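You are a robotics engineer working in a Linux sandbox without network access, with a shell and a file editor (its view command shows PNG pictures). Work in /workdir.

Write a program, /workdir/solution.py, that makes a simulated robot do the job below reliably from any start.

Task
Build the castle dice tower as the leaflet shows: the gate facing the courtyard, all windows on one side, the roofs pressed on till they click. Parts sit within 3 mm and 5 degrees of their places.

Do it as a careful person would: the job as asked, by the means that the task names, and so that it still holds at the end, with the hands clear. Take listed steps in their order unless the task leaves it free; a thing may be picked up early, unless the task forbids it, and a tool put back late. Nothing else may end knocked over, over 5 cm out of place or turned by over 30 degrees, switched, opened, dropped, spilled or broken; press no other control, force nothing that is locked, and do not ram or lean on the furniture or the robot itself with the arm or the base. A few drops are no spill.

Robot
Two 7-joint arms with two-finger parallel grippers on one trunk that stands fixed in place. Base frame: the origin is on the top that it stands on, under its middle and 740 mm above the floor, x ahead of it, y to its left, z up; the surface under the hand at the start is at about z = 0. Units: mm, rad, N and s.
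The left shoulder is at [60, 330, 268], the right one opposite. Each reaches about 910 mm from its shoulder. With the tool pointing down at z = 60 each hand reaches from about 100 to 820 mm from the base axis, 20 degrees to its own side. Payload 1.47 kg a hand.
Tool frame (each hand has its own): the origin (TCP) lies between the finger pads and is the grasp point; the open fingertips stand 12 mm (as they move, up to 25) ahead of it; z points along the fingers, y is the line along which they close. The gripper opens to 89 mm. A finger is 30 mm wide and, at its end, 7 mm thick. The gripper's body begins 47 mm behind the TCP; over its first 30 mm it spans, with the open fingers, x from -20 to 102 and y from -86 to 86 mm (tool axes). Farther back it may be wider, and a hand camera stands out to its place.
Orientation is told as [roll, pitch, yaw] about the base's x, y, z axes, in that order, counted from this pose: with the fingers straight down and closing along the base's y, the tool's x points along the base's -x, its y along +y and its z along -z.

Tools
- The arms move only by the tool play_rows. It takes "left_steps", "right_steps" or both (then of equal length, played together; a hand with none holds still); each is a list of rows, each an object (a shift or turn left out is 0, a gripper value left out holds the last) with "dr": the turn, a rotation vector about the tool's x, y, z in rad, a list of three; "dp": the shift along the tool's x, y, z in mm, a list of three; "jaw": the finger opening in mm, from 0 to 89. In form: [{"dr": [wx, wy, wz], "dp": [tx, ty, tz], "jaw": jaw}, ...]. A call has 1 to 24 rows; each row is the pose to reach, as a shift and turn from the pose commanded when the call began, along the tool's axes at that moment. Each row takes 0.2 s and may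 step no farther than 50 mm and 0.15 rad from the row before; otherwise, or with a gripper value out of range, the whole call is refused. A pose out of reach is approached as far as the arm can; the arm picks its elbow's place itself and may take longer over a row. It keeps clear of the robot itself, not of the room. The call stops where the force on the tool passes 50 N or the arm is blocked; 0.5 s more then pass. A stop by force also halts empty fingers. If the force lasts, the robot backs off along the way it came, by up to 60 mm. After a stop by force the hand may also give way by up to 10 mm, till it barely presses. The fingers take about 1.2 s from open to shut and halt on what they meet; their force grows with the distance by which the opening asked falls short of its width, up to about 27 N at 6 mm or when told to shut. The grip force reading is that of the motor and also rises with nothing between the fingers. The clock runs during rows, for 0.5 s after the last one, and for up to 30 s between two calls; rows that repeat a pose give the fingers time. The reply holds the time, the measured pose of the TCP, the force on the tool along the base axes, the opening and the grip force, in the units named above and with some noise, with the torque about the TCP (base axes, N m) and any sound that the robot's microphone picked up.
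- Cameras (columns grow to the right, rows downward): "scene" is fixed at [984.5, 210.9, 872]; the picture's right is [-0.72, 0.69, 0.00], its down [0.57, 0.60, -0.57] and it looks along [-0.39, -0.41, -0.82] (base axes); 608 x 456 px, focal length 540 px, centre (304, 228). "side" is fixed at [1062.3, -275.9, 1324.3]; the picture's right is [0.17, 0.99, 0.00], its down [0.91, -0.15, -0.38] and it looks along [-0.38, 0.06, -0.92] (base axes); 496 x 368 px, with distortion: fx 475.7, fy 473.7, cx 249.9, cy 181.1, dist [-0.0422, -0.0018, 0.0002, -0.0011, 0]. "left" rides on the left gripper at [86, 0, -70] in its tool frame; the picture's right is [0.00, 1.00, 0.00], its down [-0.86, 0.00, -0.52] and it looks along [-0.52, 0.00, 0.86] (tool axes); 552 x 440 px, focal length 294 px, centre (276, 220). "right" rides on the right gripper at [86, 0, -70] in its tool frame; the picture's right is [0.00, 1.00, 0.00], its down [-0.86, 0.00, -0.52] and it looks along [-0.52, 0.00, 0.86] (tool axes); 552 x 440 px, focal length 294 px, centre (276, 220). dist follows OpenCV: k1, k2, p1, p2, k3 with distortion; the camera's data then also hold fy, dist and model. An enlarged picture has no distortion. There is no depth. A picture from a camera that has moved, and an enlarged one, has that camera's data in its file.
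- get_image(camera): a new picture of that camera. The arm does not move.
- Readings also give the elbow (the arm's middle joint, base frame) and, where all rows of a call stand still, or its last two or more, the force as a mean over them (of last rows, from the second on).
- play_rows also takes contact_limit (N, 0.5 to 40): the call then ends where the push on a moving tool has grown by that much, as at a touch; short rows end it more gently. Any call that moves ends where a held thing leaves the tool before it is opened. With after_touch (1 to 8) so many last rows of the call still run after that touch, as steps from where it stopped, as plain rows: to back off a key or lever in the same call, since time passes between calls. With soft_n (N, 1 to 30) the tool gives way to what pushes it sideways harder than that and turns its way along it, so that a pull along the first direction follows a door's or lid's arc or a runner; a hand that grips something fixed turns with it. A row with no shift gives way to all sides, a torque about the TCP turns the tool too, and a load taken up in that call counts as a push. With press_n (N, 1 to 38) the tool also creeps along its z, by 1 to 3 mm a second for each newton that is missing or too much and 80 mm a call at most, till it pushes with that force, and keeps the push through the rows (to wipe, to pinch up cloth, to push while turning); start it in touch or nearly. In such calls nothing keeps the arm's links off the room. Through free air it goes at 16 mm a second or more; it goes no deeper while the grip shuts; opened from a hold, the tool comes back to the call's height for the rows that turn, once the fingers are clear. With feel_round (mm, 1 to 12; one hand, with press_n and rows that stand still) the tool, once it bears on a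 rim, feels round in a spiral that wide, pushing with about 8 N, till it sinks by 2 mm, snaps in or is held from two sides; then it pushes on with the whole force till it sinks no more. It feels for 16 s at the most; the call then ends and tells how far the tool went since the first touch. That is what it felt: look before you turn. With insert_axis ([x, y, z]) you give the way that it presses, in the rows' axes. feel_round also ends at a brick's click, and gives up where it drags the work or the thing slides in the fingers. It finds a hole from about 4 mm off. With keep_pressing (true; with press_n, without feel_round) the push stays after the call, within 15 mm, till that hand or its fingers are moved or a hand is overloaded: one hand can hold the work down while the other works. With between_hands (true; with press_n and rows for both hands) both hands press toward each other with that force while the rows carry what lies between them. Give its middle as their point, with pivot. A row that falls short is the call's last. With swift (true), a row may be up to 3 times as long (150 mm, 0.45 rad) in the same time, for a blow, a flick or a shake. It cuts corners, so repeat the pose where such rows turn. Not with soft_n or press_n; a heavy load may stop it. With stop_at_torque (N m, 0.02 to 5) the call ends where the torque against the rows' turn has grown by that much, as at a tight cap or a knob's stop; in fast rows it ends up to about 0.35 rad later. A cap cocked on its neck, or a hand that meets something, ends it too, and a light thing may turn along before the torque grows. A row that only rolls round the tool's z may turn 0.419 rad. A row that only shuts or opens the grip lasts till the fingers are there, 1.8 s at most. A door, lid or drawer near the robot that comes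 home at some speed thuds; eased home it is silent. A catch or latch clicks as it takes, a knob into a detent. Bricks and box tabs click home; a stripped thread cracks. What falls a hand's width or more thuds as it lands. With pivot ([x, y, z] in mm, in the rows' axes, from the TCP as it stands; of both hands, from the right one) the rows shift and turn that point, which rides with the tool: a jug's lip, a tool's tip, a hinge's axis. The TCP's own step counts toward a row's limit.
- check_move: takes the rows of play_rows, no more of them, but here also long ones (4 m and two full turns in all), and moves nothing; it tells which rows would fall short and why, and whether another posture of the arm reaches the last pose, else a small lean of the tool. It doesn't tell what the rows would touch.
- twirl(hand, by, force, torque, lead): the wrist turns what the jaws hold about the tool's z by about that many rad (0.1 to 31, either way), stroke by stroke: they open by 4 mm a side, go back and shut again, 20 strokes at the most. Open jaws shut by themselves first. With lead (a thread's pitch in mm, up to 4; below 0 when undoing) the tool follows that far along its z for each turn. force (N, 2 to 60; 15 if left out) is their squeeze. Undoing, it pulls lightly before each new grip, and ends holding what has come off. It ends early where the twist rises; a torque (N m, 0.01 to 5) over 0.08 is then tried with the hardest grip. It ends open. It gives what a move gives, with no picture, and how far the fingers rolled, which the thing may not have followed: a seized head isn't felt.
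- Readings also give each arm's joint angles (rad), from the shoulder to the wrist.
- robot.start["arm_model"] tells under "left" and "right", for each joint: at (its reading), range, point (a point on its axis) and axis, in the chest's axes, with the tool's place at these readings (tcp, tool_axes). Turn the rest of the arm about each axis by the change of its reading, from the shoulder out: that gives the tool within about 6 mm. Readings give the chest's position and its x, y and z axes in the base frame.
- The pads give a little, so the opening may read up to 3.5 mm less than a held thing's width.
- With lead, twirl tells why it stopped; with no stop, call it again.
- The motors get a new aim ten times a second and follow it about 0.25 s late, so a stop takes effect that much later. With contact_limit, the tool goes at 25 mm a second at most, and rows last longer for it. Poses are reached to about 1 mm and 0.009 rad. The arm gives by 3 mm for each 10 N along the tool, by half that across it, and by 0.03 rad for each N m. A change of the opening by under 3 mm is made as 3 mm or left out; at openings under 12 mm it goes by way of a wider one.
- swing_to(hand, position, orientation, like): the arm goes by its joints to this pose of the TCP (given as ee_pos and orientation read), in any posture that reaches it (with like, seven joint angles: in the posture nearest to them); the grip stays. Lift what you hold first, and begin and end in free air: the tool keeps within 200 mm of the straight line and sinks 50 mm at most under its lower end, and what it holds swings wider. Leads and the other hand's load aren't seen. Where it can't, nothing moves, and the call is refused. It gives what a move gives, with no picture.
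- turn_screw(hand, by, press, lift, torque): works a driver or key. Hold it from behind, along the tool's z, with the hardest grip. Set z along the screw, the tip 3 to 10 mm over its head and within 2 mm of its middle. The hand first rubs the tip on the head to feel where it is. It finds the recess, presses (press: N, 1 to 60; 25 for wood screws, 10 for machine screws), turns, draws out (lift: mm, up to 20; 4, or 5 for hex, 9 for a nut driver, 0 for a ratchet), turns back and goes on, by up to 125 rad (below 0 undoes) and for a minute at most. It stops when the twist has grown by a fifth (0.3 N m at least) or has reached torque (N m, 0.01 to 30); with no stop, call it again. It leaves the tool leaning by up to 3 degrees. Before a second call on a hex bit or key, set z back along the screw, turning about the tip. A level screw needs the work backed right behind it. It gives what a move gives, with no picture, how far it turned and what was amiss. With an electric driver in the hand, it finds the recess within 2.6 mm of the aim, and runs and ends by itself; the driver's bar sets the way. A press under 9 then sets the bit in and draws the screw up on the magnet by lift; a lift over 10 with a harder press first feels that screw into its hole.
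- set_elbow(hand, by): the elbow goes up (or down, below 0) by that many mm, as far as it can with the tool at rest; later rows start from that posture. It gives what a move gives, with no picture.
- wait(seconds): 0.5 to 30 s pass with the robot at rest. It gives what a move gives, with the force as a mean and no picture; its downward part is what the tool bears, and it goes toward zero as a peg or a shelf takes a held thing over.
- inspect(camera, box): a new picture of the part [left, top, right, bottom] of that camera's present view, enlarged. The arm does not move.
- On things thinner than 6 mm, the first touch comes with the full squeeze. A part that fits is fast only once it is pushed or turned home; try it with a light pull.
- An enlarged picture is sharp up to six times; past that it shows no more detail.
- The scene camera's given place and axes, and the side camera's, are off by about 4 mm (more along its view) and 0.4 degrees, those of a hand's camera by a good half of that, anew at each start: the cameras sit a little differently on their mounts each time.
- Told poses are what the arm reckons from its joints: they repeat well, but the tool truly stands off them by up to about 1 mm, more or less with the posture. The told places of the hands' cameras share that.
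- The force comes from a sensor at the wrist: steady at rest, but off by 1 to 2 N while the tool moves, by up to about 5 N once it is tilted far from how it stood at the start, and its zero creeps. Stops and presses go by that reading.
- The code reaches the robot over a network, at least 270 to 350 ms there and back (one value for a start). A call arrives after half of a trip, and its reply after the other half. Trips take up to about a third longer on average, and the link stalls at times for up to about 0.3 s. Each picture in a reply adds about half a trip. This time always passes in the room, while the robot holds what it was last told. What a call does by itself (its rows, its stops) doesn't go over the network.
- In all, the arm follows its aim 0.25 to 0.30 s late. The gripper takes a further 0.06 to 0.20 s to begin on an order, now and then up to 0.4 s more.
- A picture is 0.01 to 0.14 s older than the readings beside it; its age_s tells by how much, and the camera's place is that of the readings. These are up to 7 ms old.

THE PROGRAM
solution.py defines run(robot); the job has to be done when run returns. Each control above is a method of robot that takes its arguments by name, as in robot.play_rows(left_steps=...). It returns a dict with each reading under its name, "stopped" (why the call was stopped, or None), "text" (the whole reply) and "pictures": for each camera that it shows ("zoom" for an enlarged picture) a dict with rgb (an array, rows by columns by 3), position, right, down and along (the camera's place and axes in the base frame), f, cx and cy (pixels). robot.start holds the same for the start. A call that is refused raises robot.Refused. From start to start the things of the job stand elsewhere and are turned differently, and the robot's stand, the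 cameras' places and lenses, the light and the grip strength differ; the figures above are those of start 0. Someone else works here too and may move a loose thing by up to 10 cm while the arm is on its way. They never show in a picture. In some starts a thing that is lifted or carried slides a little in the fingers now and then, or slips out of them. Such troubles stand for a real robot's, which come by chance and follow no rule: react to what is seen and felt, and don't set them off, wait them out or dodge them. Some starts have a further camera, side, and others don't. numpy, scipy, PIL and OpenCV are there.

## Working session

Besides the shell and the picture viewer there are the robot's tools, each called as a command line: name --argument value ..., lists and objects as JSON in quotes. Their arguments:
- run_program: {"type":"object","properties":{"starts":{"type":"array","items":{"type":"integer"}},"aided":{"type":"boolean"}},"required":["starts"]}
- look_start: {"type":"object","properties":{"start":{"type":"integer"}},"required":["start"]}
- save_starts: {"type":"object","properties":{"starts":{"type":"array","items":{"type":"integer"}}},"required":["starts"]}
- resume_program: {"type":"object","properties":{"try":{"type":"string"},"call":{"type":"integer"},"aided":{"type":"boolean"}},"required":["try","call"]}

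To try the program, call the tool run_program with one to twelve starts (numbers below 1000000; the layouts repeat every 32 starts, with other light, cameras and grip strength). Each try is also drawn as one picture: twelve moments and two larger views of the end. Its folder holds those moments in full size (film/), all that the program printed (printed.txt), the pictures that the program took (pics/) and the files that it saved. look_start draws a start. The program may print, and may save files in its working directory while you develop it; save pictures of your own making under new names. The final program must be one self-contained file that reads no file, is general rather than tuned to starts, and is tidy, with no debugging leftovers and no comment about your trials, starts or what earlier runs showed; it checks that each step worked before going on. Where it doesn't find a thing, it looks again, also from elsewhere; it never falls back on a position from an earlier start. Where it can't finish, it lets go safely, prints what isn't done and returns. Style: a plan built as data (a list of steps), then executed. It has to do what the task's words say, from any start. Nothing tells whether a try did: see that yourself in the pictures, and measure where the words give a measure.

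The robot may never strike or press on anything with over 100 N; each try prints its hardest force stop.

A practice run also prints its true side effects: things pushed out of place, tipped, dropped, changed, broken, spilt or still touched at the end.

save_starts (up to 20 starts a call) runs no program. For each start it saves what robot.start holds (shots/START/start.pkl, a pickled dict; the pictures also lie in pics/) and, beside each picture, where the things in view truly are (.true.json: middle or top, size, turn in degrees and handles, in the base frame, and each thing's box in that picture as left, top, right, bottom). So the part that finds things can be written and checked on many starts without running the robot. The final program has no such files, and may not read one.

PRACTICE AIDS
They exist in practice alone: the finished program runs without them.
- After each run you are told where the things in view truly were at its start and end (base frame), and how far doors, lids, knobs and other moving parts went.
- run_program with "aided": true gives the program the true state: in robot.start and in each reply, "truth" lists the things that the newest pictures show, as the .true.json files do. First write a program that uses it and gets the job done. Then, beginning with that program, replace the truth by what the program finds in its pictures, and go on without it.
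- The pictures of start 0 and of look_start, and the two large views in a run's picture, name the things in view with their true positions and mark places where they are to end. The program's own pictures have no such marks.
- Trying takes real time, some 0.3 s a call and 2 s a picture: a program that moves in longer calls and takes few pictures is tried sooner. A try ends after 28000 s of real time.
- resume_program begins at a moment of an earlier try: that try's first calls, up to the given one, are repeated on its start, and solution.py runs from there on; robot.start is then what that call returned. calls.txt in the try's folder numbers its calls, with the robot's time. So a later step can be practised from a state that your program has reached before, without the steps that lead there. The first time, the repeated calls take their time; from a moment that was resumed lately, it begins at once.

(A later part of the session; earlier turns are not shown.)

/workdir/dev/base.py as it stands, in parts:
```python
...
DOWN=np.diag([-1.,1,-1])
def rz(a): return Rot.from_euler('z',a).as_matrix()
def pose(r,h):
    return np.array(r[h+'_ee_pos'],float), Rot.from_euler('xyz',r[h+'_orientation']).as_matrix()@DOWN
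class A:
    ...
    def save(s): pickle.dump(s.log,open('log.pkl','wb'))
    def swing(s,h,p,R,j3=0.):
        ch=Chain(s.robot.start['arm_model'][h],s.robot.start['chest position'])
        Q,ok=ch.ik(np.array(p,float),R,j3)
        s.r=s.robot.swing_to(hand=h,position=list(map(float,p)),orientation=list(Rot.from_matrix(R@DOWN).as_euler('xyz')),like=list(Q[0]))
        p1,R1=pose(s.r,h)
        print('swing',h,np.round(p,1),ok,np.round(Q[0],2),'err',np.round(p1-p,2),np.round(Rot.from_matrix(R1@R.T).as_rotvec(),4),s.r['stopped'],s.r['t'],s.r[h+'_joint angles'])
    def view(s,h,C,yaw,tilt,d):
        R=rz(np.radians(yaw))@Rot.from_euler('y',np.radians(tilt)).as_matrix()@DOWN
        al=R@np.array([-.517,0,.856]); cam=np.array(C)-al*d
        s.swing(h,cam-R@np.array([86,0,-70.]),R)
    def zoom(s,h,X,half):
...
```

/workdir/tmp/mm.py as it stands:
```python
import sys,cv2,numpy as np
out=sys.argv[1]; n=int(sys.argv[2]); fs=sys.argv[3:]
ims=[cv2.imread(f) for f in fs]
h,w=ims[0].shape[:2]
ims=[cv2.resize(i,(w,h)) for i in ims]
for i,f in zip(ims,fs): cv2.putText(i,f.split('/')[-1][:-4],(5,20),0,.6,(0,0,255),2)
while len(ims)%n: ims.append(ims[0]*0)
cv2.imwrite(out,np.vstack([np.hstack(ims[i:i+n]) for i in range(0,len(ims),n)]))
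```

View /workdir/tmp/a.png

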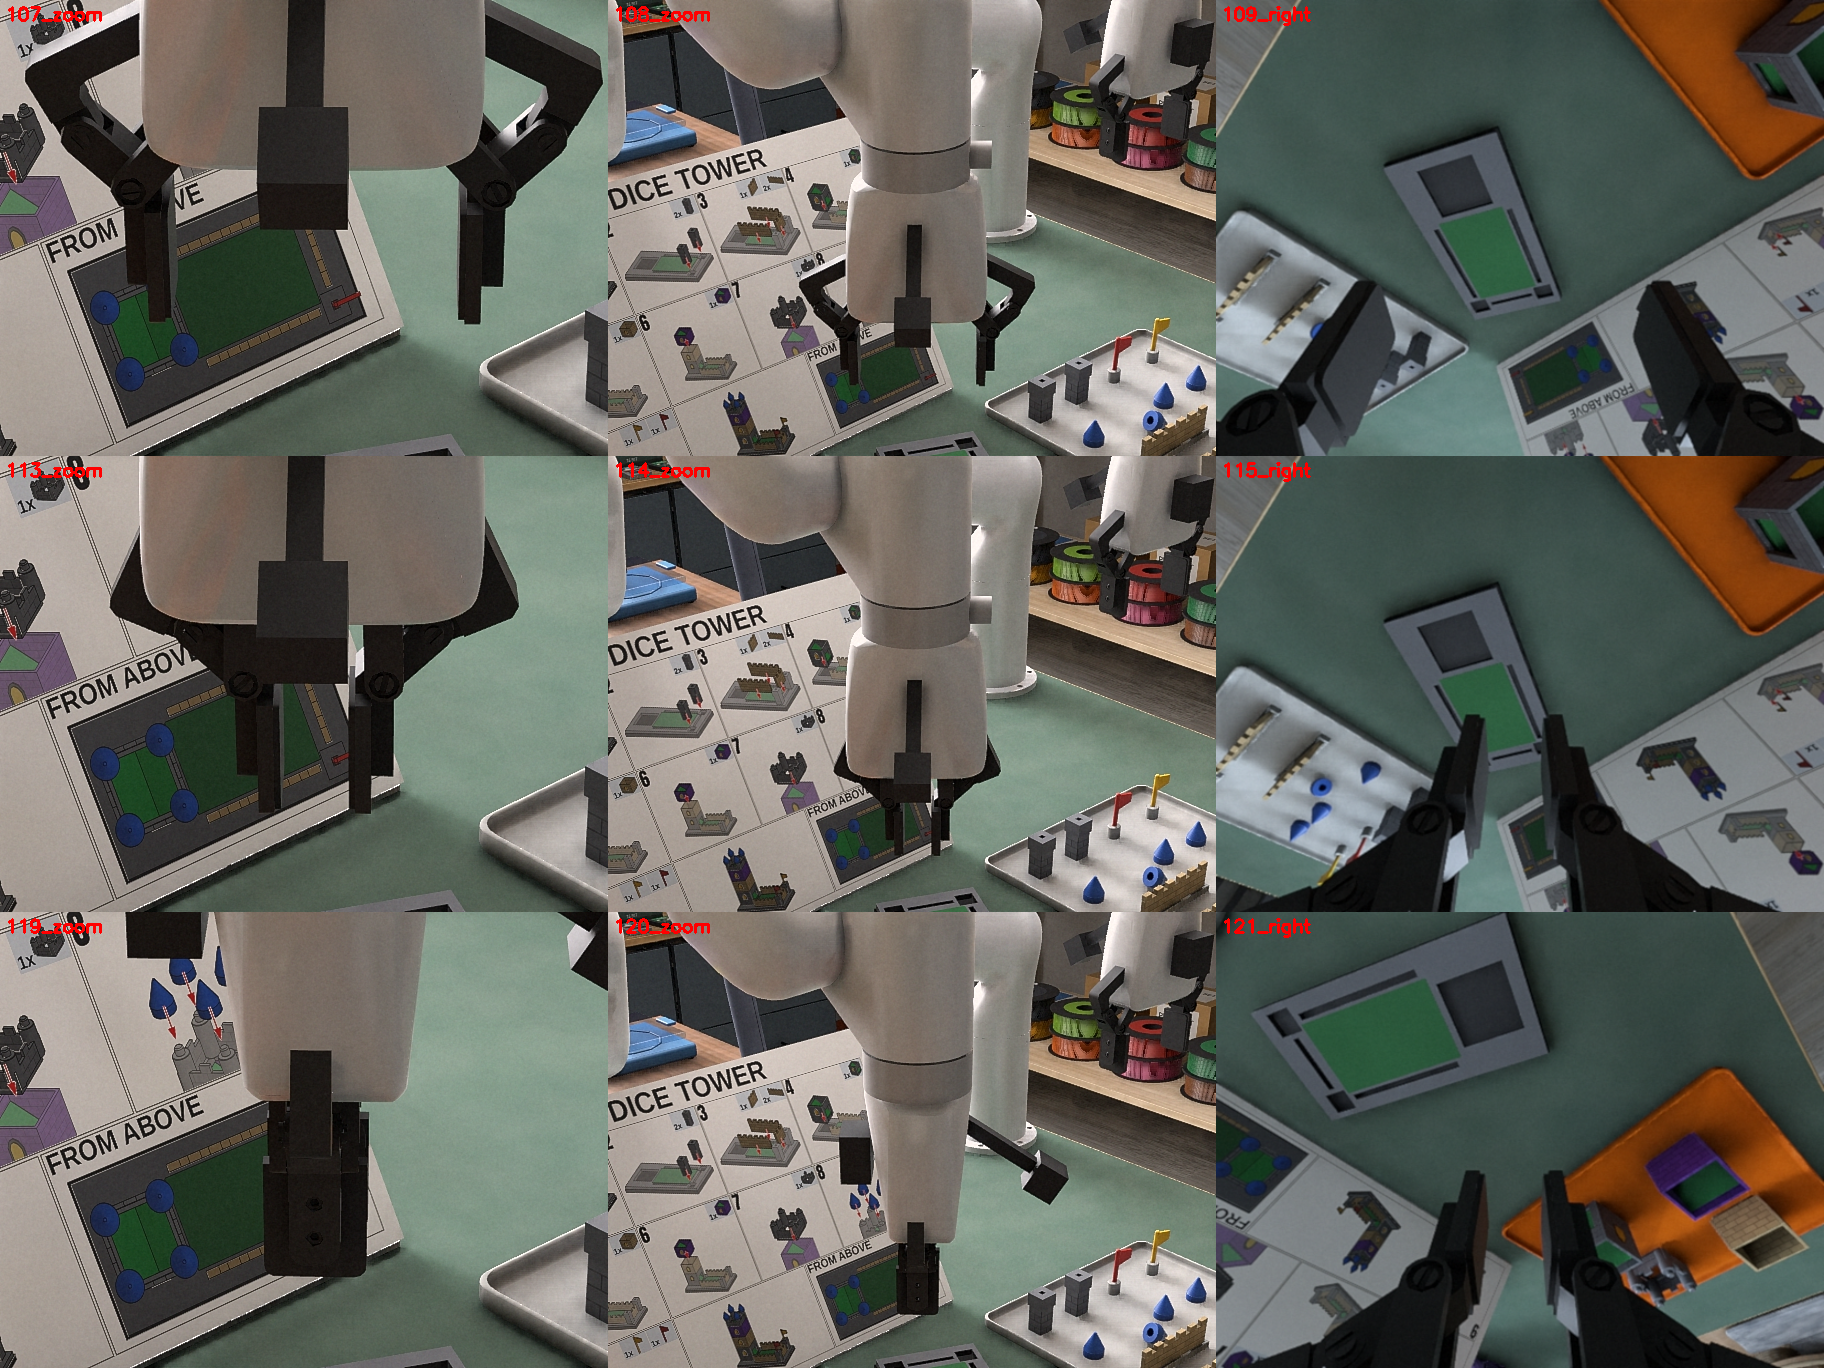

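```bash
cd /workdir; cat dev/base.py dev/kin.py > solution.py; cat >> solution.py <<'E'
import time
def run(robot):
    a=A(robot)
    a.swing('right',[520,-400,300],rz(-1.5)@DOWN)
    P=np.array([540,-200,120.]); R=rz(-2.5)@DOWN
    a.swing('right',P,R)
    def show(tag):
        p,R1=pose(a.r,'right'); print(tag,a.r['t'],np.round(R.T@(p-P),2),np.round(Rot.from_matrix(R.T@R1).as_rotvec()*1000,1))
    def rows(L): a.r=robot.play_rows(right_steps=[dict(dp=[float(v) for v in l[:3]],dr=[float(v) for v in l[3:]]) for l in L])
    show('0')
    for rep in range(3):
        rows([[0,0,5,0,0,0]]); show('down'); rows([[0,0,-5,0,0,0]]); show('up')
    for sg in (1,1,1,-1,-1,-1):
        w=.0873*sg; n=3; c,s=n*np.cos(w),n*np.sin(w)
        rows([[0,0,0,0,0,w]]*2+[[c,s,0,0,0,w]]*2+[[c,s,0,0,0,0]]*2+[[0,s,0,0,0,0]]*2); show(f'loop {s:.2f}')
    for sg in (1,1,1,-1,-1,-1):
        w=.0873*sg; n=3; c,s=n*np.cos(w),n*np.sin(w)
        rows([[0,0,0,0,0,w]]+[[-s,c,0,0,0,w]]+[[-s,c,0,0,0,0]]+[[-s,0,0,0,0,0]]); show(f'fastloop x {-s:.2f}')
    for X,half in [([491,-446,34],50),([620,-557,28],50),([610,-437,28],50),([500,-566,24],50)]:
        for yaw,tilt in [(-176,8),(-86,0)]:
            a.view('right',X,yaw,tilt,230); a.zoom('right',X,half)
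    a.swing('right',[450,-450,330],rz(-1.5)@DOWN)
    for X,half,yaws in [([465,0,26],30,(180,90)),([465,125,30],32,(180,90)),([533,170,17],20,(180,)),([559,73,11],22,(166,76)),([595,50,21],56,(180,90)),([650,170,21],32,(180,90))]:
        for yaw in yaws:
            try:
                a.view('left',X,yaw,-10,200); a.zoom('left',X,half)
            except robot.Refused as e: print(e)
    a.save()
E
```

```text
(no output)
```

run_program --starts '[2]' --aided true

```text
start 2: the program ran to its end; ended at 100 s after 59 calls; force stops 0; side effects: none; picture: runs/008_start2/film.png
truly, at the start (base frame, mm): castle courtyard middle [519.0, -167.0, 7.0], turned 155.0 degrees; grey gatehouse middle [491.0, -446.0, 34.0], turned 94.0 degrees; beige storey middle [620.0, -557.0, 28.0], turned 94.0 degrees; purple storey middle [610.0, -437.0, 28.0], turned 94.0 degrees; battlement crown middle [500.0, -566.0, 24.0], turned 94.0 degrees; long rampart middle [650.0, 50.0, 21.0], turned 90.0 degrees; long rampart middle [595.0, 50.0, 21.0], turned 90.0 degrees; short rampart middle [650.0, 170.0, 21.0], turned 180.0 degrees; corner pillar middle [465.0, 0.0, 26.0], turned 90.0 degrees; red pennant middle [465.0, 125.0, 30.0], turned 90.0 degrees; corner pillar middle [465.0, 55.0, 26.0], turned 90.0 degrees; yellow pennant middle [465.0, 190.0, 30.0], turned 90.0 degrees; blue turret roof middle [533.0, 5.0, 17.0], turned 90.0 degrees; blue turret roof middle [559.0, 73.0, 11.0], turned 76.0 degrees; blue turret roof middle [533.0, 115.0, 17.0], turned 90.0 degrees; blue turret roof middle [533.0, 170.0, 17.0], turned 90.0 degrees
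truly, at the end (base frame, mm): castle courtyard middle [519.0, -167.0, 7.0], turned 155.0 degrees; grey gatehouse middle [491.0, -446.0, 34.0], turned 94.0 degrees; beige storey middle [620.0, -557.0, 28.0], turned 94.0 degrees; purple storey middle [610.0, -437.0, 28.0], turned 94.0 degrees; battlement crown middle [500.0, -566.0, 24.0], turned 94.0 degrees; long rampart middle [650.0, 50.0, 21.0], turned 90.0 degrees; long rampart middle [595.0, 50.0, 21.0], turned 90.0 degrees; short rampart middle [650.0, 170.0, 21.0], turned 180.0 degrees; corner pillar middle [465.0, 0.0, 26.0], turned 90.0 degrees; red pennant middle [465.0, 125.0, 30.0], turned 90.0 degrees; corner pillar middle [465.0, 55.0, 26.0], turned 90.0 degrees; yellow pennant middle [465.0, 190.0, 30.0], turned 90.0 degrees; blue turret roof middle [533.0, 5.0, 17.0], turned 90.0 degrees; blue turret roof middle [559.0, 73.0, 11.0], turned 76.0 degrees; blue turret roof middle [533.0, 115.0, 17.0], turned 90.0 degrees; blue turret roof middle [533.0, 170.0, 17.0], turned 90.0 degrees
, 2.122, 0.126, 0.757, -0.663]
swing right [ 497.7 -533.2  150.9] [ True] [-0.43  0.13  0.    2.11 -0.    0.89 -2.07] err [ 0.1   0.77 -0.28] [-0.0019 -0.0021  0.004 ] None 62.2 [-0.49, 0.131, 0.058, 2.117, -0.01, 0.892, -2.07]
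swing right [ 450 -450  330] [ True] [-0.3  -0.24  0.    2.   -0.    1.38 -1.94] err [-0.3 -0.2  0.3] [-0.0019 -0.0021  0.001 ] None 65.2 [-0.319, -0.243, 0.019, 2.002, 0.003, 1.381, -1.944]
swing left [499.7  -0.  122.6] [ True] [0.61 0.48 0.   1.68 0.11 1.13 0.55] err [ 0.39 -0.2  -0.14] [-0.002   0.0035  0.0019] None 70.0 [0.593, 0.483, 0.014, 1.679, 0.106, 1.127, 0.553]
swing left [465.  -34.7 122.6] [ True] [ 0.78  0.45  0.    1.73 -0.14  1.09 -0.72] err [-0.4  -0.39  0.16] [0.0055 0.     0.0012] None 73.0 [0.759, 0.452, 0.026, 1.73, -0.155, 1.093, -0.705]
swing left [499.7 125.  126.6] [ True] [0.41 0.29 0.   1.96 0.08 1.06 0.36] err [-0.51  0.1  -0.04] [-0.      0.0005  0.0066] None 75.8 [0.407, 0.284, 0.002, 1.958, 0.08, 1.061, 0.368]
swing left [465.   90.3 126.6] [ True] [ 0.59  0.2   0.    2.09 -0.18  0.96 -0.87] err [-0.2   0.11 -0.24] [-0.0005  0.003  -0.0033] None 78.9 [0.553, 0.202, 0.042, 2.086, -0.185, 0.963, -0.866]
swing left [567.7 170.  113.6] [ True] [0.29 0.45 0.   1.74 0.05 1.11 0.26] err [-0.11 -0.3  -0.04] [-0.      0.0005  0.0004] None 81.8 [0.286, 0.454, 0.002, 1.747, 0.052, 1.108, 0.26]
swing left [592.7  64.6 107.6] [ True] [0.45 0.68 0.   1.4  0.04 1.23 0.19] err [ 0.22 -0.9   0.26] [ 0.0008  0.0034 -0.0002] None 83.8 [0.436, 0.686, 0.017, 1.389, 0.026, 1.241, 0.195]
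swing left [550.6  39.3 107.6] [ True] [ 0.59  0.5   0.    1.71 -0.2   1.   -1.11] err [-0.    0.38  0.16] [ 0.0058  0.0006 -0.0011] None 86.9 [0.571, 0.506, 0.026, 1.703, -0.213, 1.005, -1.101]
swing left [629.7  50.  117.6] [ True] [0.43 0.83 0.   1.12 0.07 1.35 0.41] err [-0.11  0.2   0.06] [ 0.      0.0035 -0.0016] None 90.2 [0.44, 0.831, -0.017, 1.115, 0.087, 1.358, 0.401]
swing left [595.   15.3 117.6] [ True] [ 0.58  0.7   0.    1.35 -0.16  1.19 -0.92] err [-0.5   0.21  0.56] [ 0.0015 -0.003  -0.0003] None 93.3 [0.59, 0.695, -0.01, 1.358, -0.154, 1.187, -0.923]
swing left [684.7 170.  117.6] [ True] [0.24 0.9  0.   0.99 0.04 1.42 0.23] err [-0.01  0.2   0.46] [-0.0039  0.0035  0.0013] None 96.2 [0.241, 0.902, -0.012, 0.99, 0.054, 1.422, 0.222]
swing left [650.  135.3 117.6] [ True] [ 0.37  0.67  0.    1.41 -0.18  1.13 -1.12] err [-0.2   0.41  0.06] [0.0015 0.003  0.0007] None 99.3 [0.349, 0.674, 0.033, 1.403, -0.202, 1.141, -1.103]
```

```bash
cd /workdir; sed -n '3,21p' runs/008_start2/printed.txt; cd runs/008_start2/pics; F=($(ls *zoom.png)); python3 ../../../tmp/mm.py ../../../tmp/a.png 3 ${F[0]} ${F[1]} ${F[2]} ${F[4]} ${F[6]} ${F[7]};  python3 ../../../tmp/mm.py ../../../tmp/b.png 3 ${F[8]} ${F[10]} ${F[11]} ${F[12]} ${F[13]} ${F[14]} ${F[15]} ${F[16]} ${F[17]}
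```

```text
0 5.2 [-0.38 -0.16  0.7 ] [-4.  2.  3.]
down 6.4 [ 0.06 -0.08  4.8 ] [-4.  4.  1.]
up 7.5 [-0.72 -0.04  0.1 ] [-4.  4.  1.]
down 8.6 [-0.3 -0.1  5.1] [-4.  4.  1.]
up 9.8 [-0.38 -0.16 -0.3 ] [-4.  4.  1.]
down 11.0 [0.  0.  4.9] [-4.  4.  1.]
up 12.3 [-0.2  0.1 -0.4] [-4.  4.  1.]
loop 0.26 14.8 [0.14 0.48 0.1 ] [-4.  4.  1.]
loop 0.26 17.3 [-0.06  1.08  0.1 ] [-4.  4.  1.]
loop 0.26 19.8 [-0.04  1.22 -0.2 ] [ 4.  2. -1.]
loop -0.26 22.3 [-0.24  0.82 -0.1 ] [3. 2. 1.]
loop -0.26 24.8 [-0.2  0.6 -0.2] [ 3.  2. -1.]
loop -0.26 27.4 [-0.2  0.1  0. ] [3. 4. 1.]
fastloop x -0.26 29.0 [-0.06 -0.42 -0.2 ] [3. 4. 1.]
fastloop x -0.26 30.7 [-0.04  0.22  0.  ] [3. 4. 3.]
fastloop x -0.26 32.5 [-1.16 -0.12  0.1 ] [ 3.  3. -1.]
fastloop x 0.26 34.2 [-0.64  0.02  0.1 ] [ 2.  4. -5.]
fastloop x 0.26 35.9 [-0.72 -0.04  0.2 ] [ 2.  4. -5.]
fastloop x 0.26 37.7 [-0.28  0.54  0.3 ] [2. 4. 1.]
```

View /workdir/tmp/a.png

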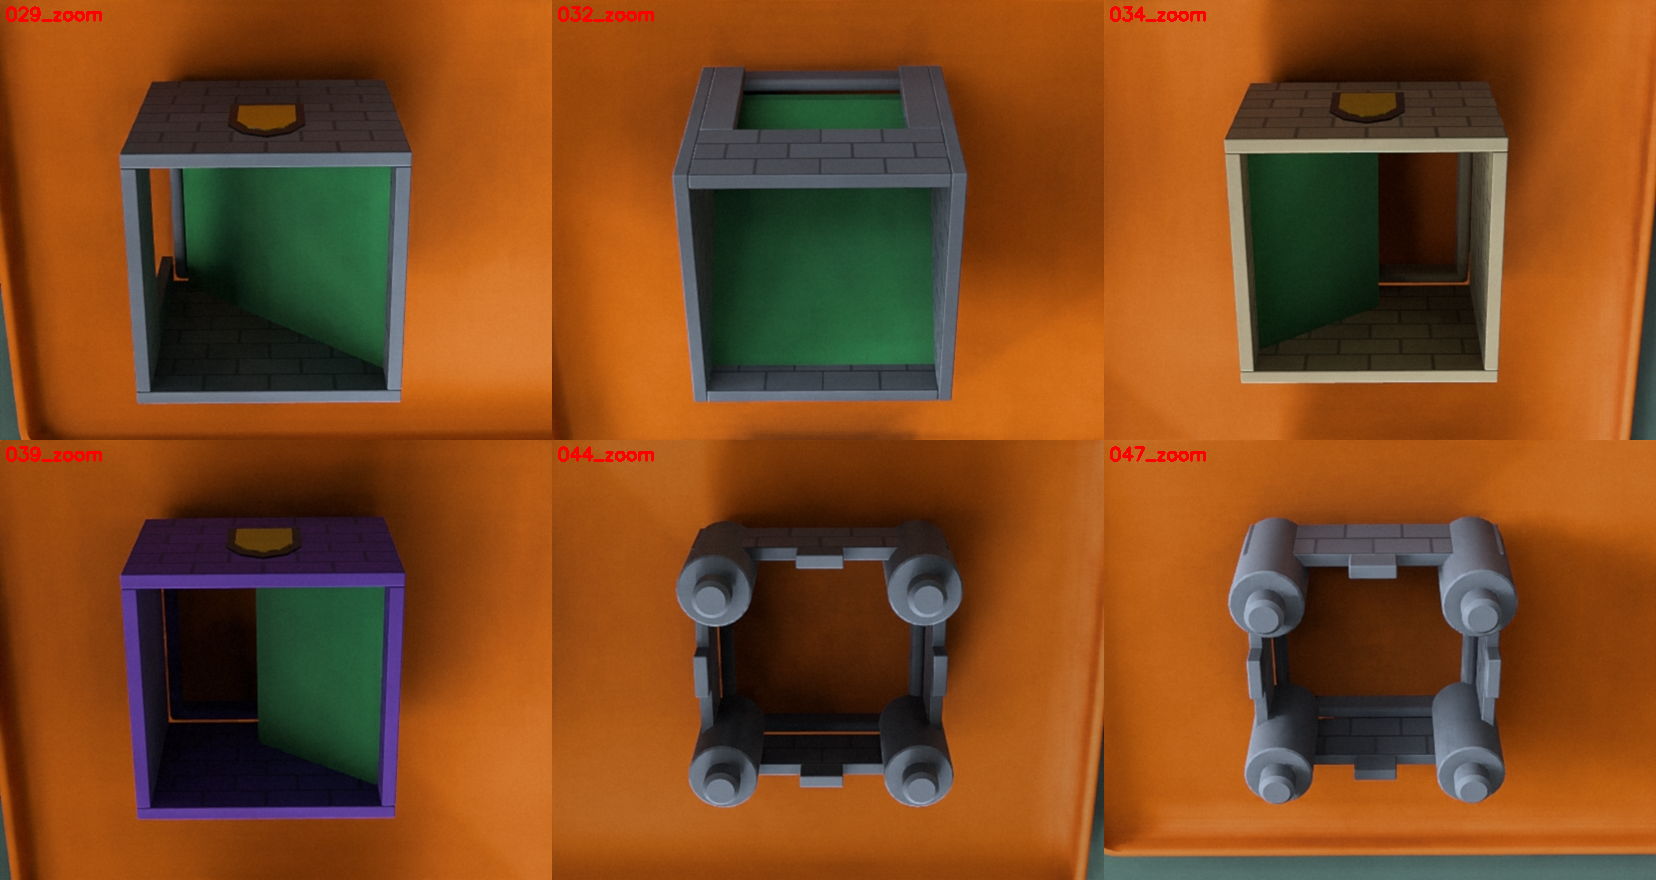

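View /workdir/tmp/b.png

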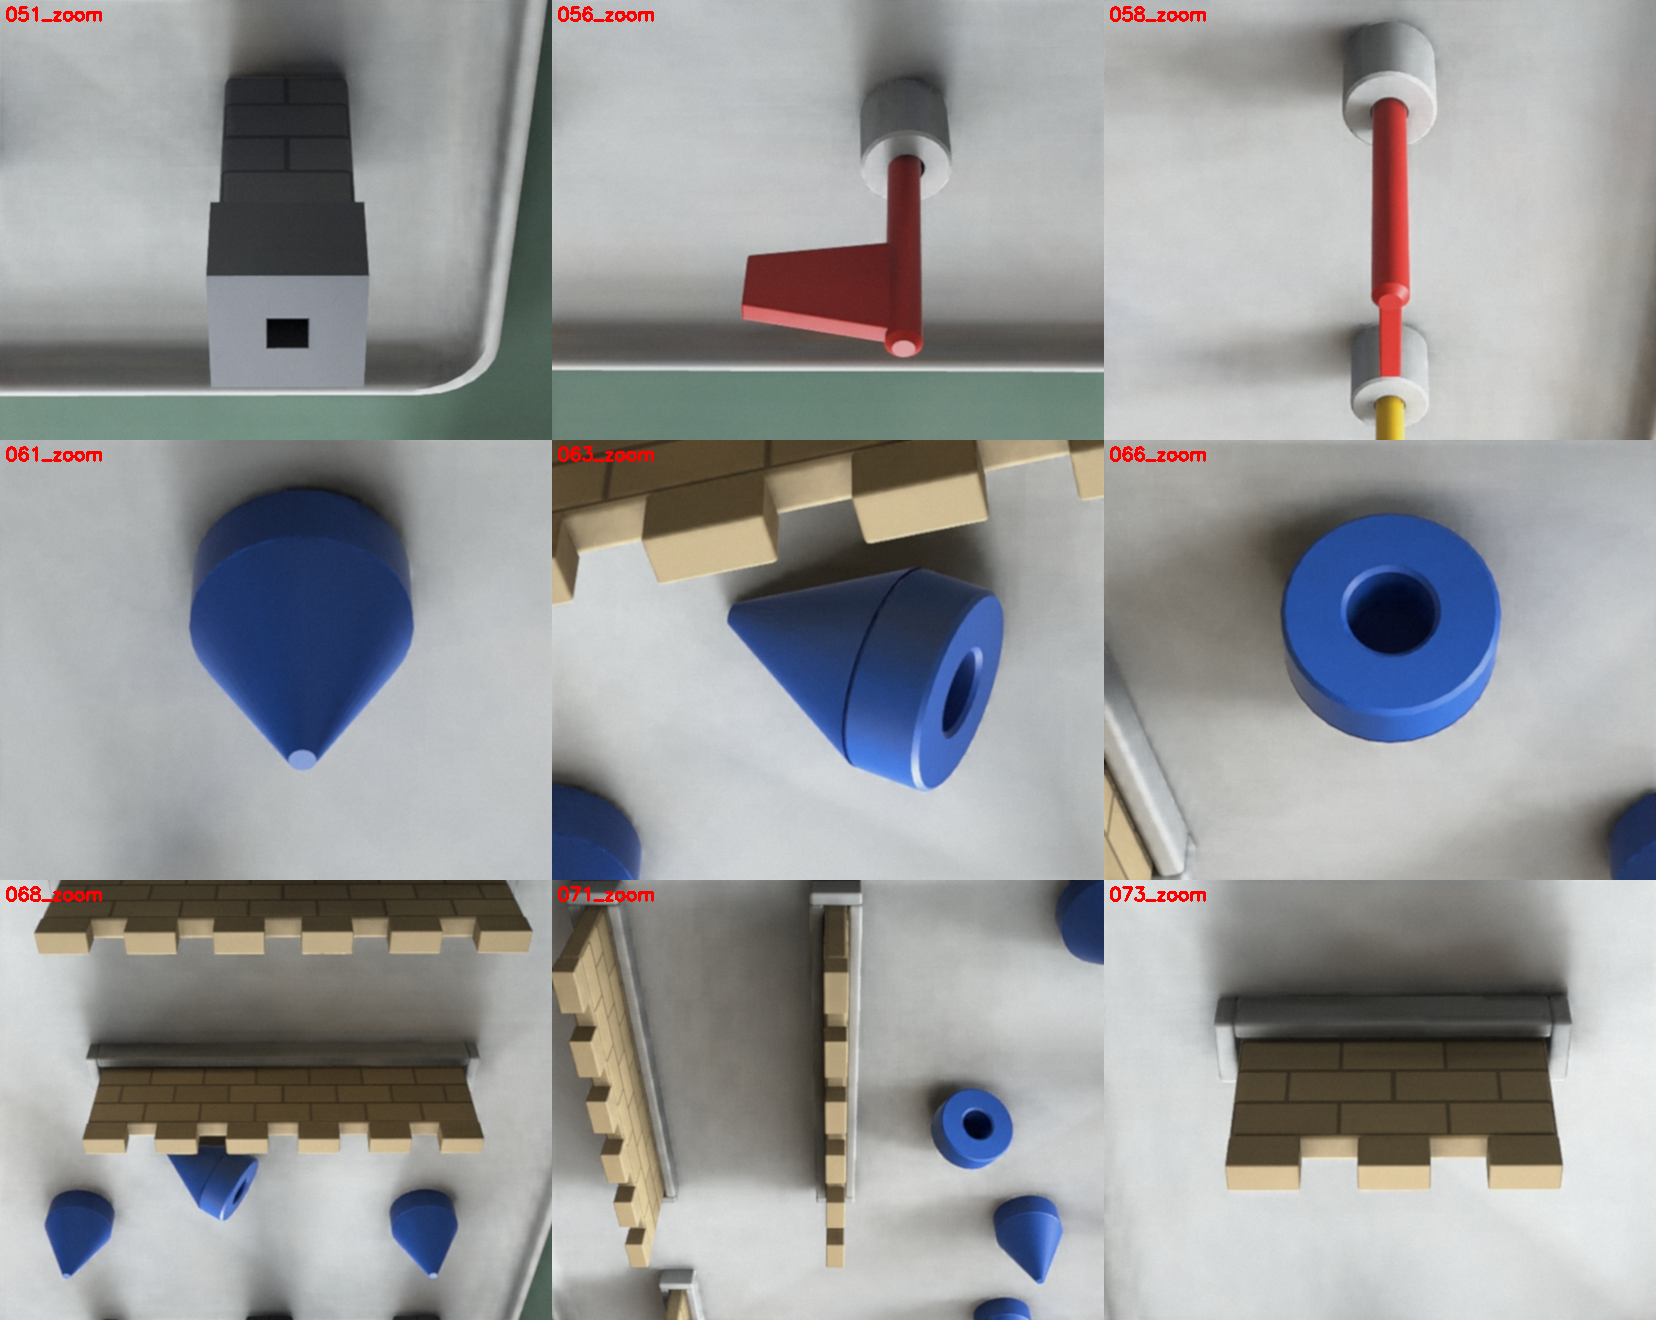

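```bash
cd /workdir; cat > tmp/mount.py <<'E'
import sys;sys.path.insert(0,'dev')
from base import *
np.set_printoptions(precision=4,suppress=True)
def mount(p,R,c): return np.r_[np.round(R.T@(c['position']-p),2),R.T@c['along'],(R.T@c['right'])[0]]
for s in (0,1,2,3,4):
    d=pickle.load(open(f'shots/{s}/start.pkl','rb'))
    for h in('left','right'): print(s,h,mount(*pose(d,h),d['pictures'][h]))
for l in pickle.load(open('runs/008_start2/log.pkl','rb')): print(l['h'],mount(*l['pose'],l['pic']))
E
python3 tmp/mount.py
```

```text
0 left [ 86.4     -0.5    -70.      -0.5181  -0.0016   0.8553  -0.0016]
0 right [ 85.1     -0.37   -70.7     -0.5169  -0.0007   0.856    0.0003]
1 left [ 86.26     0.8    -70.27    -0.5176  -0.0006   0.8556   0.0001]
1 right [ 86.2     -0.2    -70.9     -0.5184   0.0012   0.8552   0.0013]
2 left [ 86.6     -0.37   -70.4     -0.5161  -0.0005   0.8566   0.0023]
2 right [ 85.16    -0.57   -70.97    -0.516   -0.0003   0.8566   0.0029]
3 left [ 86.9      0.14   -70.2     -0.5176  -0.0018   0.8556  -0.001 ]
3 right [ 86.06    -0.47   -70.97    -0.5171  -0.0014   0.8559  -0.0009]
4 left [ 86.5      0.26   -70.5     -0.5165   0.0016   0.8563  -0.0004]
4 right [ 86.1     -0.77   -70.6     -0.5175   0.0011   0.8557  -0.0001]
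right [ 85.91    -0.77   -71.51    -0.5126   0.007    0.8586   0.0025]
right [ 84.83    -0.22   -70.6     -0.5188  -0.0006   0.8549   0.0006]
right [ 85.87    -0.02   -71.32    -0.5171   0.0033   0.8559   0.0031]
right [ 85.7      0.11   -70.3     -0.5182  -0.0009   0.8552   0.0013]
right [ 85.8      0.46   -70.92    -0.5184   0.0028   0.8551   0.0024]
right [ 84.94     0.36   -70.77    -0.5173  -0.0016   0.8558  -0.0007]
right [ 86.05     0.27   -70.86    -0.5181   0.0028   0.8553   0.0043]
right [ 84.99     0.12   -70.77    -0.5186  -0.0017   0.855    0.0002]
left [ 84.63     0.69   -70.09    -0.5178   0.002    0.8555  -0.0003]
left [ 85.78     0.62   -70.39    -0.5145   0.0036   0.8575   0.0034]
left [ 85.08     0.83   -70.18    -0.518    0.001    0.8555  -0.0007]
left [ 86.29     0.44   -69.99    -0.5163   0.0043   0.8564   0.0036]
left [ 85.32    -0.36   -70.53    -0.5168   0.003    0.8562   0.0026]
left [ 84.24    -0.47   -69.51    -0.5169   0.0042   0.856    0.0021]
left [ 86.58     0.76   -70.44    -0.5145   0.0034   0.8575   0.0042]
left [ 84.43     1.05   -70.06    -0.5174   0.0021   0.8557   0.0002]
left [ 86.03     0.51   -70.25    -0.5155   0.0028   0.8568   0.0022]
left [ 84.81     1.04   -69.61    -0.5178  -0.0003   0.8555  -0.0013]
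left [ 86.54     0.93   -70.23    -0.5153   0.0024   0.857    0.003 ]
```

```bash
cd /workdir; cat > dev/geom.py <<'E'
import numpy as np, cv2
from scipy.spatial.transform import Rotation as Rot

def frame(xyz=(0, 0, 0), yaw=0.0, pitch=0.0, roll=0.0):
    T = np.eye(4)
    T[:3, :3] = Rot.from_euler('xyz', [roll, pitch, yaw]).as_matrix()
    T[:3, 3] = xyz
    return T
def twist(v):
    T = np.eye(4)
    T[:3, :3] = Rot.from_rotvec(v[3:]).as_matrix()
    T[:3, 3] = v[:3]
    return T
def untwist(T): return np.r_[T[:3, 3], Rot.from_matrix(T[:3, :3]).as_rotvec()]
def moved(T, P): return np.asarray(P, float) @ T[:3, :3].T + T[:3, 3]
def heading(T): return np.arctan2(T[1, 0], T[0, 0])
inv = np.linalg.inv
E
cat > dev/dims.py <<'E'
# parametric wire models, fitted to close views (development only)
import sys;sys.path.insert(0,'/workdir/dev')
from geom import *
import pickle
from scipy.optimize import least_squares
class Sh:
    def __init__(s): s.L=[];s.S=[];s.F=[]
    def line(s,a,b): s.L.append((a,b))
    def rect(s,x0,x1,y0,y1,z):
        c=[(x0,y0,z),(x1,y0,z),(x1,y1,z),(x0,y1,z)]
        for i in range(4): s.line(c[i],c[(i+1)%4])
    def solid(s,x0,x1,y0,y1,z0,z1): s.S.append((np.r_[np.eye(3),-np.eye(3)],np.array([x1,y1,z1,-x0,-y0,-z0])))
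    def box(s,x0,x1,y0,y1,z0,z1,solid=True,bottom=True):
        s.rect(x0,x1,y0,y1,z1)
        if bottom: s.rect(x0,x1,y0,y1,z0)
        for x in(x0,x1):
            for y in(y0,y1): s.line((x,y,z0),(x,y,z1))
        if solid: s.solid(x0,x1,y0,y1,z0,z1)
    def ring(s,x,y,r,z,n=24):
        a=np.arange(n+1)*2*np.pi/n;k=2/(1+np.cos(np.pi/n))
        p=np.c_[x+k*r*np.cos(a),y+k*r*np.sin(a),z+0*a]
        for i in range(n): s.line(p[i],p[i+1])
    def cone(s,x,y,z0,r0,z1,r1):
        s.F.append((x,y,z0,r0,z1,r1))
        a=np.arange(24)*2*np.pi/24;k=(r0-r1)/(z1-z0)
        n=np.c_[np.cos(a),np.sin(a),k+0*a]/np.hypot(1,k)
        d=n@[x,y,z0]+r0*.985/np.hypot(1,k)
        s.S.append((np.r_[n,[[0,0,1],[0,0,-1]]],np.r_[d,z1,-z0]))
    def lines(s,eye):
        L=list(s.L)
        for x,y,z0,r0,z1,r1 in s.F:
            e=eye-[x,y,z0];k=(r0-r1)/(z1-z0);c=(r0-k*e[2])/np.hypot(e[0],e[1])
            for sg in(1,-1):
                a=np.arctan2(e[1],e[0])+sg*np.arccos(np.clip(c,-1,1))
                L.append(((x+r0*np.cos(a),y+r0*np.sin(a),z0),(x+r1*np.cos(a),y+r1*np.sin(a),z1)))
        return np.array(L,float)
def hidden(S,P,eye):
    h=np.zeros(len(P),bool);D=eye-P
    for n,d in S:
        num=d-.05-P@n.T;den=D@n.T
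        with np.errstate(all='ignore'): t=num/den
        lo=np.where(den<0,t,0).max(1);hi=np.where(den>=0,t,1).min(1)
        h|=np.maximum(lo,0)<np.minimum(hi,1)
    return h
def camT(c):
    T=np.eye(4);T[:3,:3]=Rot.from_matrix(np.array([c['right'],c['down'],c['along']]).T).as_matrix();T[:3,3]=c['position'];return T
def pj(c,Q): return Q[:,:2]/Q[:,2:]*c['f']+[c['cx']-.5,c['cy']-.5]
def fitdims(make,par,fixed,views,out,rad=(14,10,7,5,3,3),tiltfree=False,psig=1.):
    names=[k for k in par if k not in fixed]
    x=np.r_[[par[k] for k in names],np.zeros(6*len(views))].astype(float);x0=x.copy()
    def unpack(x):
        p=dict(par);p.update(zip(names,x));return make(**p),[inv(camT(c))@T@twist(x[len(names)+6*i:][:6]) for i,(c,T) in enumerate(views)]
    for it,r in enumerate(rad):
        sh,Ms=unpack(x);cor=[]
        for (c,_),M in zip(views,Ms):
            eye=inv(M)[:3,3];L=sh.lines(eye)
            ln=np.linalg.norm(L[:,1]-L[:,0],axis=1);n=np.maximum(1,(ln/1.2).astype(int))
            idx=np.repeat(np.arange(len(L)),n);t=np.concatenate([(np.arange(k)+.5)/k for k in n])
            P=L[idx,0]+(L[idx,1]-L[idx,0])*t[:,None];v=~hidden(sh.S,P,eye)
            uv=pj(c,moved(M,P));tg=pj(c,moved(M,P+.01*(L[idx,1]-L[idx,0])))-uv;tg/=np.linalg.norm(tg,axis=1)[:,None]+1e-12;nn=tg[:,::-1]*[1,-1]
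            H,W=c['rgb'].shape[:2];v&=(uv>r+3).all(1)&(uv[:,0]<W-r-3)&(uv[:,1]<H-r-3)
            if 'mask' in c: v&=c['mask'](uv)
            idx,t,uv,tg,nn=idx[v],t[v],uv[v],tg[v],nn[v]
            im=cv2.GaussianBlur(np.sqrt(c['rgb'].astype('f4')+8),(0,0),.8)
            s=np.arange(-r-2,r+2.1,.5);pr=0
            for k in(-3,-1.5,0,1.5,3):
                m=(uv[:,None]+s[None,:,None]*nn[:,None]+k*tg[:,None]).astype('f4');pr=pr+cv2.remap(im,m[...,0],m[...,1],cv2.INTER_CUBIC)/5
            g=np.linalg.norm(pr[:,2:]-pr[:,:-2],axis=2);s=s[1:-1]
            pk=(g[:,1:-1]>=g[:,2:])&(g[:,1:-1]>g[:,:-2]);sc=pk*g[:,1:-1]**.5*np.exp(-.5*(s[1:-1]/(r*.6))**2)
            j=sc.argmax(1)+1;i=np.arange(len(j));a,b,cc=g[i,j-1],g[i,j],g[i,j+1]
            off=s[j]+.5*np.clip(.5*(a-cc)/(a-2*b+cc-1e-9),-1,1);w=np.clip(b/.6-.15,0,1)*(sc.max(1)>0)
            cor.append((idx,t,uv+off[:,None]*nn,nn,w,uv))
        def res(x):
            sh,Ms=unpack(x);R=[]
            for (c,_),M,(idx,t,q,nn,w,_u) in zip(views,Ms,cor):
                L=sh.lines(inv(M)[:3,3]);P=L[idx,0]+(L[idx,1]-L[idx,0])*t[:,None]
                R.append(((pj(c,moved(M,P))-q)*nn).sum(1)*w)
            k=len(names)
            R.append((x[:k]-x0[:k])*(30 if it<2 else psig))
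            R.append((x[k:].reshape(-1,6)*[.3,.3,1,*([30]*2 if tiltfree else [600]*2),10]).ravel())
            return np.concatenate(R)
        o=least_squares(res,x,loss='soft_l1',f_scale=.4,max_nfev=12,x_scale='jac');x=o.x
    print({k:round(float(v),2) for k,v in zip(names,x)},'med',np.median(np.abs(o.fun)).round(2))
    print(np.round(x[len(names):].reshape(-1,6)*[1,1,1,57.3,57.3,57.3],2))
    ims=[]
    for (c,_),(idx,t,q,nn,w,uv) in zip(views,cor):
        im=cv2.resize((255*(c['rgb'][...,::-1]/255.)**.7).astype('u1'),(552,440) if c['rgb'].shape[1]==552 else (608,456))
        for u in uv: cv2.circle(im,tuple(np.round(u*16).astype(int)),14,(0,255,0),-1,cv2.LINE_AA,4)
        ims.append(im[:440,:552])
    if out: cv2.imwrite(out,np.hstack(ims))
    return ims
def storey(h,w,i,sp):
    s=Sh();s.box(-w,w,-w,w,sp,h,solid=True);s.rect(-i,i,-i,i,h);return s
def crown(w,i,sp,hw,hm,m,c,r,ht,rp,h,ch):
    s=Sh()
    for k in range(4):
        R=frame(yaw=k*np.pi/2);t=Sh()
        for y in(w,i):
            for a,b in((-14,-m),(m,14)): t.line((a,y,hw),(b,y,hw))
        t.line((-14,w,sp),(14,w,sp));t.rect(-m,m,i,w,hm);t.solid(-m,m,i,w,hw,hm);t.solid(-w,w,i,w,sp,hw)
        for a,b in t.L: s.line(moved(R,a),moved(R,b))
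        for n,d in t.S: s.S.append((n@R[:3,:3].T,d))
        x,y,_=moved(R,(c,c,0));s.ring(x,y,r,ht);s.cone(x,y,sp,r,ht,r);s.cone(x,y,ht,rp,h,rp);s.ring(x,y,rp-ch,h,12)
    return s
def pillar(w,c,hc,h,o):
    s=Sh();s.box(-w,w,-w,w,0,hc,bottom=True);s.L=s.L[4:];s.box(-c,c,-c,c,hc,h);s.rect(-o,o,-o,o,h);return s
def roof(r,hs,h,rt,rh):
    s=Sh();s.ring(0,0,r,0.3);s.ring(0,0,r,hs);s.ring(0,0,rt,h,12);s.cone(0,0,0,r,hs,r);s.cone(0,0,hs,r,h,rt);s.ring(0,0,rh,0,16);return s
def rampart(n,l):
    def mk(t,hw,h,m):
        s=Sh();s.solid(-l,l,-t,t,0,hw);p=(2*l-m)/(n-1)
        for k in range(n):
            a=-l+k*p;s.box(a,a+m,-t,t,hw,h,bottom=False)
            if k<n-1: s.rect(a+m,a+p,-t,t,hw)
        for x in(-l,l):
            for y in(-t,t): s.line((x,y,8),(x,y,hw))
        return s
    return mk
def pennant(r,h,t,L,z0,z1,z2,z3,rt):
    s=Sh();s.cone(0,0,14,r,h-1,r);s.ring(0,0,rt,h,12);s.solid(0,L,-t,t,z1,z2)
    for y in(-t,t):
        s.line((3,y,z0),(L,y,z1));s.line((L,y,z1),(L,y,z2));s.line((L,y,z2),(3,y,z3))
    a=np.array([z1-z0,0,-(L-3)]);a=a/np.linalg.norm(a);b=np.array([z3-z2,0,L-3]);b=b/np.linalg.norm(b)
    s.S[-1]=(np.array([a,b,[1,0,0],[-1,0,0],[0,1,0],[0,-1,0]]),np.array([a@[3,0,z0],b@[3,0,z3],L,0,t,t]))
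    return s
def court(L,W,tx,tw,lx,ll,ly,sw,px,py,pw,sx,sl,g0,g1,gw):
    s=Sh();s.rect(-L,L,-W,W,14);s.rect(tx-tw,tx+tw,-tw,tw,14);s.rect(sx-sw,sx+sw,-sl,sl,14);s.rect(g0,g1,-gw,gw,14.2)
    for k in(1,-1): s.rect(lx-ll,lx+ll,k*ly-sw,k*ly+sw,14);s.rect(px-pw,px+pw,k*py-pw,k*py+pw,14)
    return s
E
cat > tmp/d1.py <<'E'
import sys;sys.path.insert(0,'dev')
from dims import *
L=[l['pic'] for l in pickle.load(open('runs/008_start2/log.pkl','rb'))]
d=np.radians
I=[]
I+=fitdims(storey,dict(h=60,w=28,i=25,sp=7),['h','w'],[(L[k],frame((491,-446,4),d(94))) for k in(0,1)],None)[:1]
fitdims(storey,dict(h=48,w=28,i=25,sp=7),['h','w'],[(L[k],frame((620,-557,4),d(94))) for k in(2,3)],None)
fitdims(storey,dict(h=48,w=28,i=25,sp=7),['h','w'],[(L[k],frame((610,-437,4),d(94))) for k in(4,5)],None)
I+=fitdims(crown,dict(w=28,i=25,sp=7,hw=22,hm=27,m=5,c=22,r=8,ht=35,rp=4,h=40,ch=.6),['h','w'],[(L[k],frame((500,-566,4),d(94))) for k in(6,7)],None,rad=(14,10,7,7,5,5,3,3))[1:]
I+=fitdims(pillar,dict(w=9,c=10,hc=32,h=44,o=2.7),['h','c'],[(L[k],frame((465,0,4),d(90))) for k in(8,9)],None,rad=(24,14,10,7,5,3))[:1]
I+=fitdims(pennant,dict(r=2.4,h=52,t=1.3,L=22,z0=36,z1=39,z2=48,z3=51,rt=1.5),['h'],[(L[k],frame((465,125,4),d(90))) for k in(10,11)],None,rad=(24,14,14,10,7,5,3),tiltfree=True)[:1]
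I+=fitdims(roof,dict(r=10.5,hs=8,h=26,rt=1.2,rh=4.6),['h','r'],[(L[12],frame((533,170,4),d(90)))],None,rad=(34,24,14,10,7,5,3))
I+=fitdims(rampart(6,48),dict(t=2.5,hw=28,h=34,m=10),['h'],[(L[k],frame((595,50,4),d(90))) for k in(15,16)],None)[:1]
fitdims(rampart(3,23),dict(t=2.5,hw=28,h=34,m=10),['h'],[(L[k],frame((650,170,4),d(90))) for k in(17,18)],None,rad=(20,14,10,7,5,3))
cv2.imwrite('tmp/a.png',np.vstack([np.hstack(I[:3]),np.hstack(I[3:6])]))
L=[l['pic'] for l in pickle.load(open('runs/006_start0/log.pkl','rb'))]
fitdims(court,dict(L=100,W=50,tx=-64,tw=24.8,lx=19,ll=48.3,ly=36,sw=2.8,px=81,py=36,pw=9.3,sx=81,sl=23.3,g0=-34.5,g1=70,gw=31),['L','W'],[(L[k],frame((556,-203,0),d(81))) for k in(1,2,3,6,7,8)],'tmp/b.png',rad=(7,5,5,3,3,2))
E
python3 tmp/d1.py
```

```text
{'i': 25.09, 'sp': 6.01} med 0.17
[[ 1.    1.43 -0.47  0.18  0.24  0.56]
 [-2.29  2.05 -0.21  0.05  0.32  0.52]]
{'i': 25.09, 'sp': 6.05} med 0.12
[[ 1.99  1.07 -0.64  0.1   0.19  0.52]
 [-1.64  2.12 -0.39  0.13  0.32  0.45]]
{'i': 25.04, 'sp': 6.4} med 0.18
[[ 1.6   0.16 -0.13  0.01  0.09  0.54]
 [-1.49  1.46  0.04  0.05  0.11  0.52]]
{'i': 25.05, 'sp': 5.75, 'hw': 21.61, 'hm': 27.47, 'm': 4.98, 'c': 21.99, 'r': 7.86, 'ht': 33.23, 'rp': 3.99, 'ch': 0.73} med 0.23
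[[ 1.32  0.89  0.39  0.07  0.03  0.52]
 [-1.79  1.86  0.33  0.12  0.1   0.45]]
{'w': 8.84, 'hc': 29.87, 'o': 2.61} med 0.17
[[-2.46  2.36  0.05  1.44  0.19  0.14]
 [ 0.39  2.58 -1.36  0.1  -0.6   0.14]]
{'r': 0.01, 't': 1.65, 'L': 21.83, 'z0': 39.07, 'z1': 39.07, 'z2': 49.21, 'z3': 51.55, 'rt': 0.12} med 0.37
[[ -7.18 -16.53  -5.36 -33.57  20.2   43.72]
 [ -8.94  -1.05  -0.28  -3.31  18.44  -6.14]]
{'hs': 7.53, 'rt': 1.2, 'rh': 4.6} med 0.26
[[-2.28  1.77 -0.36  1.02  0.14  3.1 ]]
{'t': 2.22, 'hw': 28.19, 'm': 9.85} med 0.29
[[-2.62  2.57 -1.72  0.04  0.04  0.09]
 [ 0.09 -0.58 -1.53 -1.1  -0.01 -2.84]]
{'t': 2.19, 'hw': 27.74, 'm': 9.98} med 0.44
[[-2.46  2.3  -1.9   0.03  0.02  0.02]
 [-3.84 -0.67  2.59 -0.15 -0.05 -6.52]]
{'tx': -64.01, 'tw': 24.84, 'lx': 18.89, 'll': 48.23, 'ly': 35.94, 'sw': 2.56, 'px': 80.89, 'py': 35.96, 'pw': 9.16, 'sx': 80.91, 'sl': 23.17, 'g0': -34.05, 'g1': 69.96, 'gw': 31.02} med 0.07
[[-0.57  0.   -1.48 -0.04 -0.04 -0.5 ]
 [-0.56 -0.01 -1.39 -0.05 -0.07 -0.51]
 [-0.62 -0.02 -1.35 -0.05 -0.03 -0.5 ]
 [-0.72 -0.9  -1.44 -0.12 -0.13 -0.44]
 [-0.72 -0.87 -1.25 -0.06 -0.18 -0.42]
 [-0.69 -0.86 -1.37 -0.14 -0.08 -0.47]]
```

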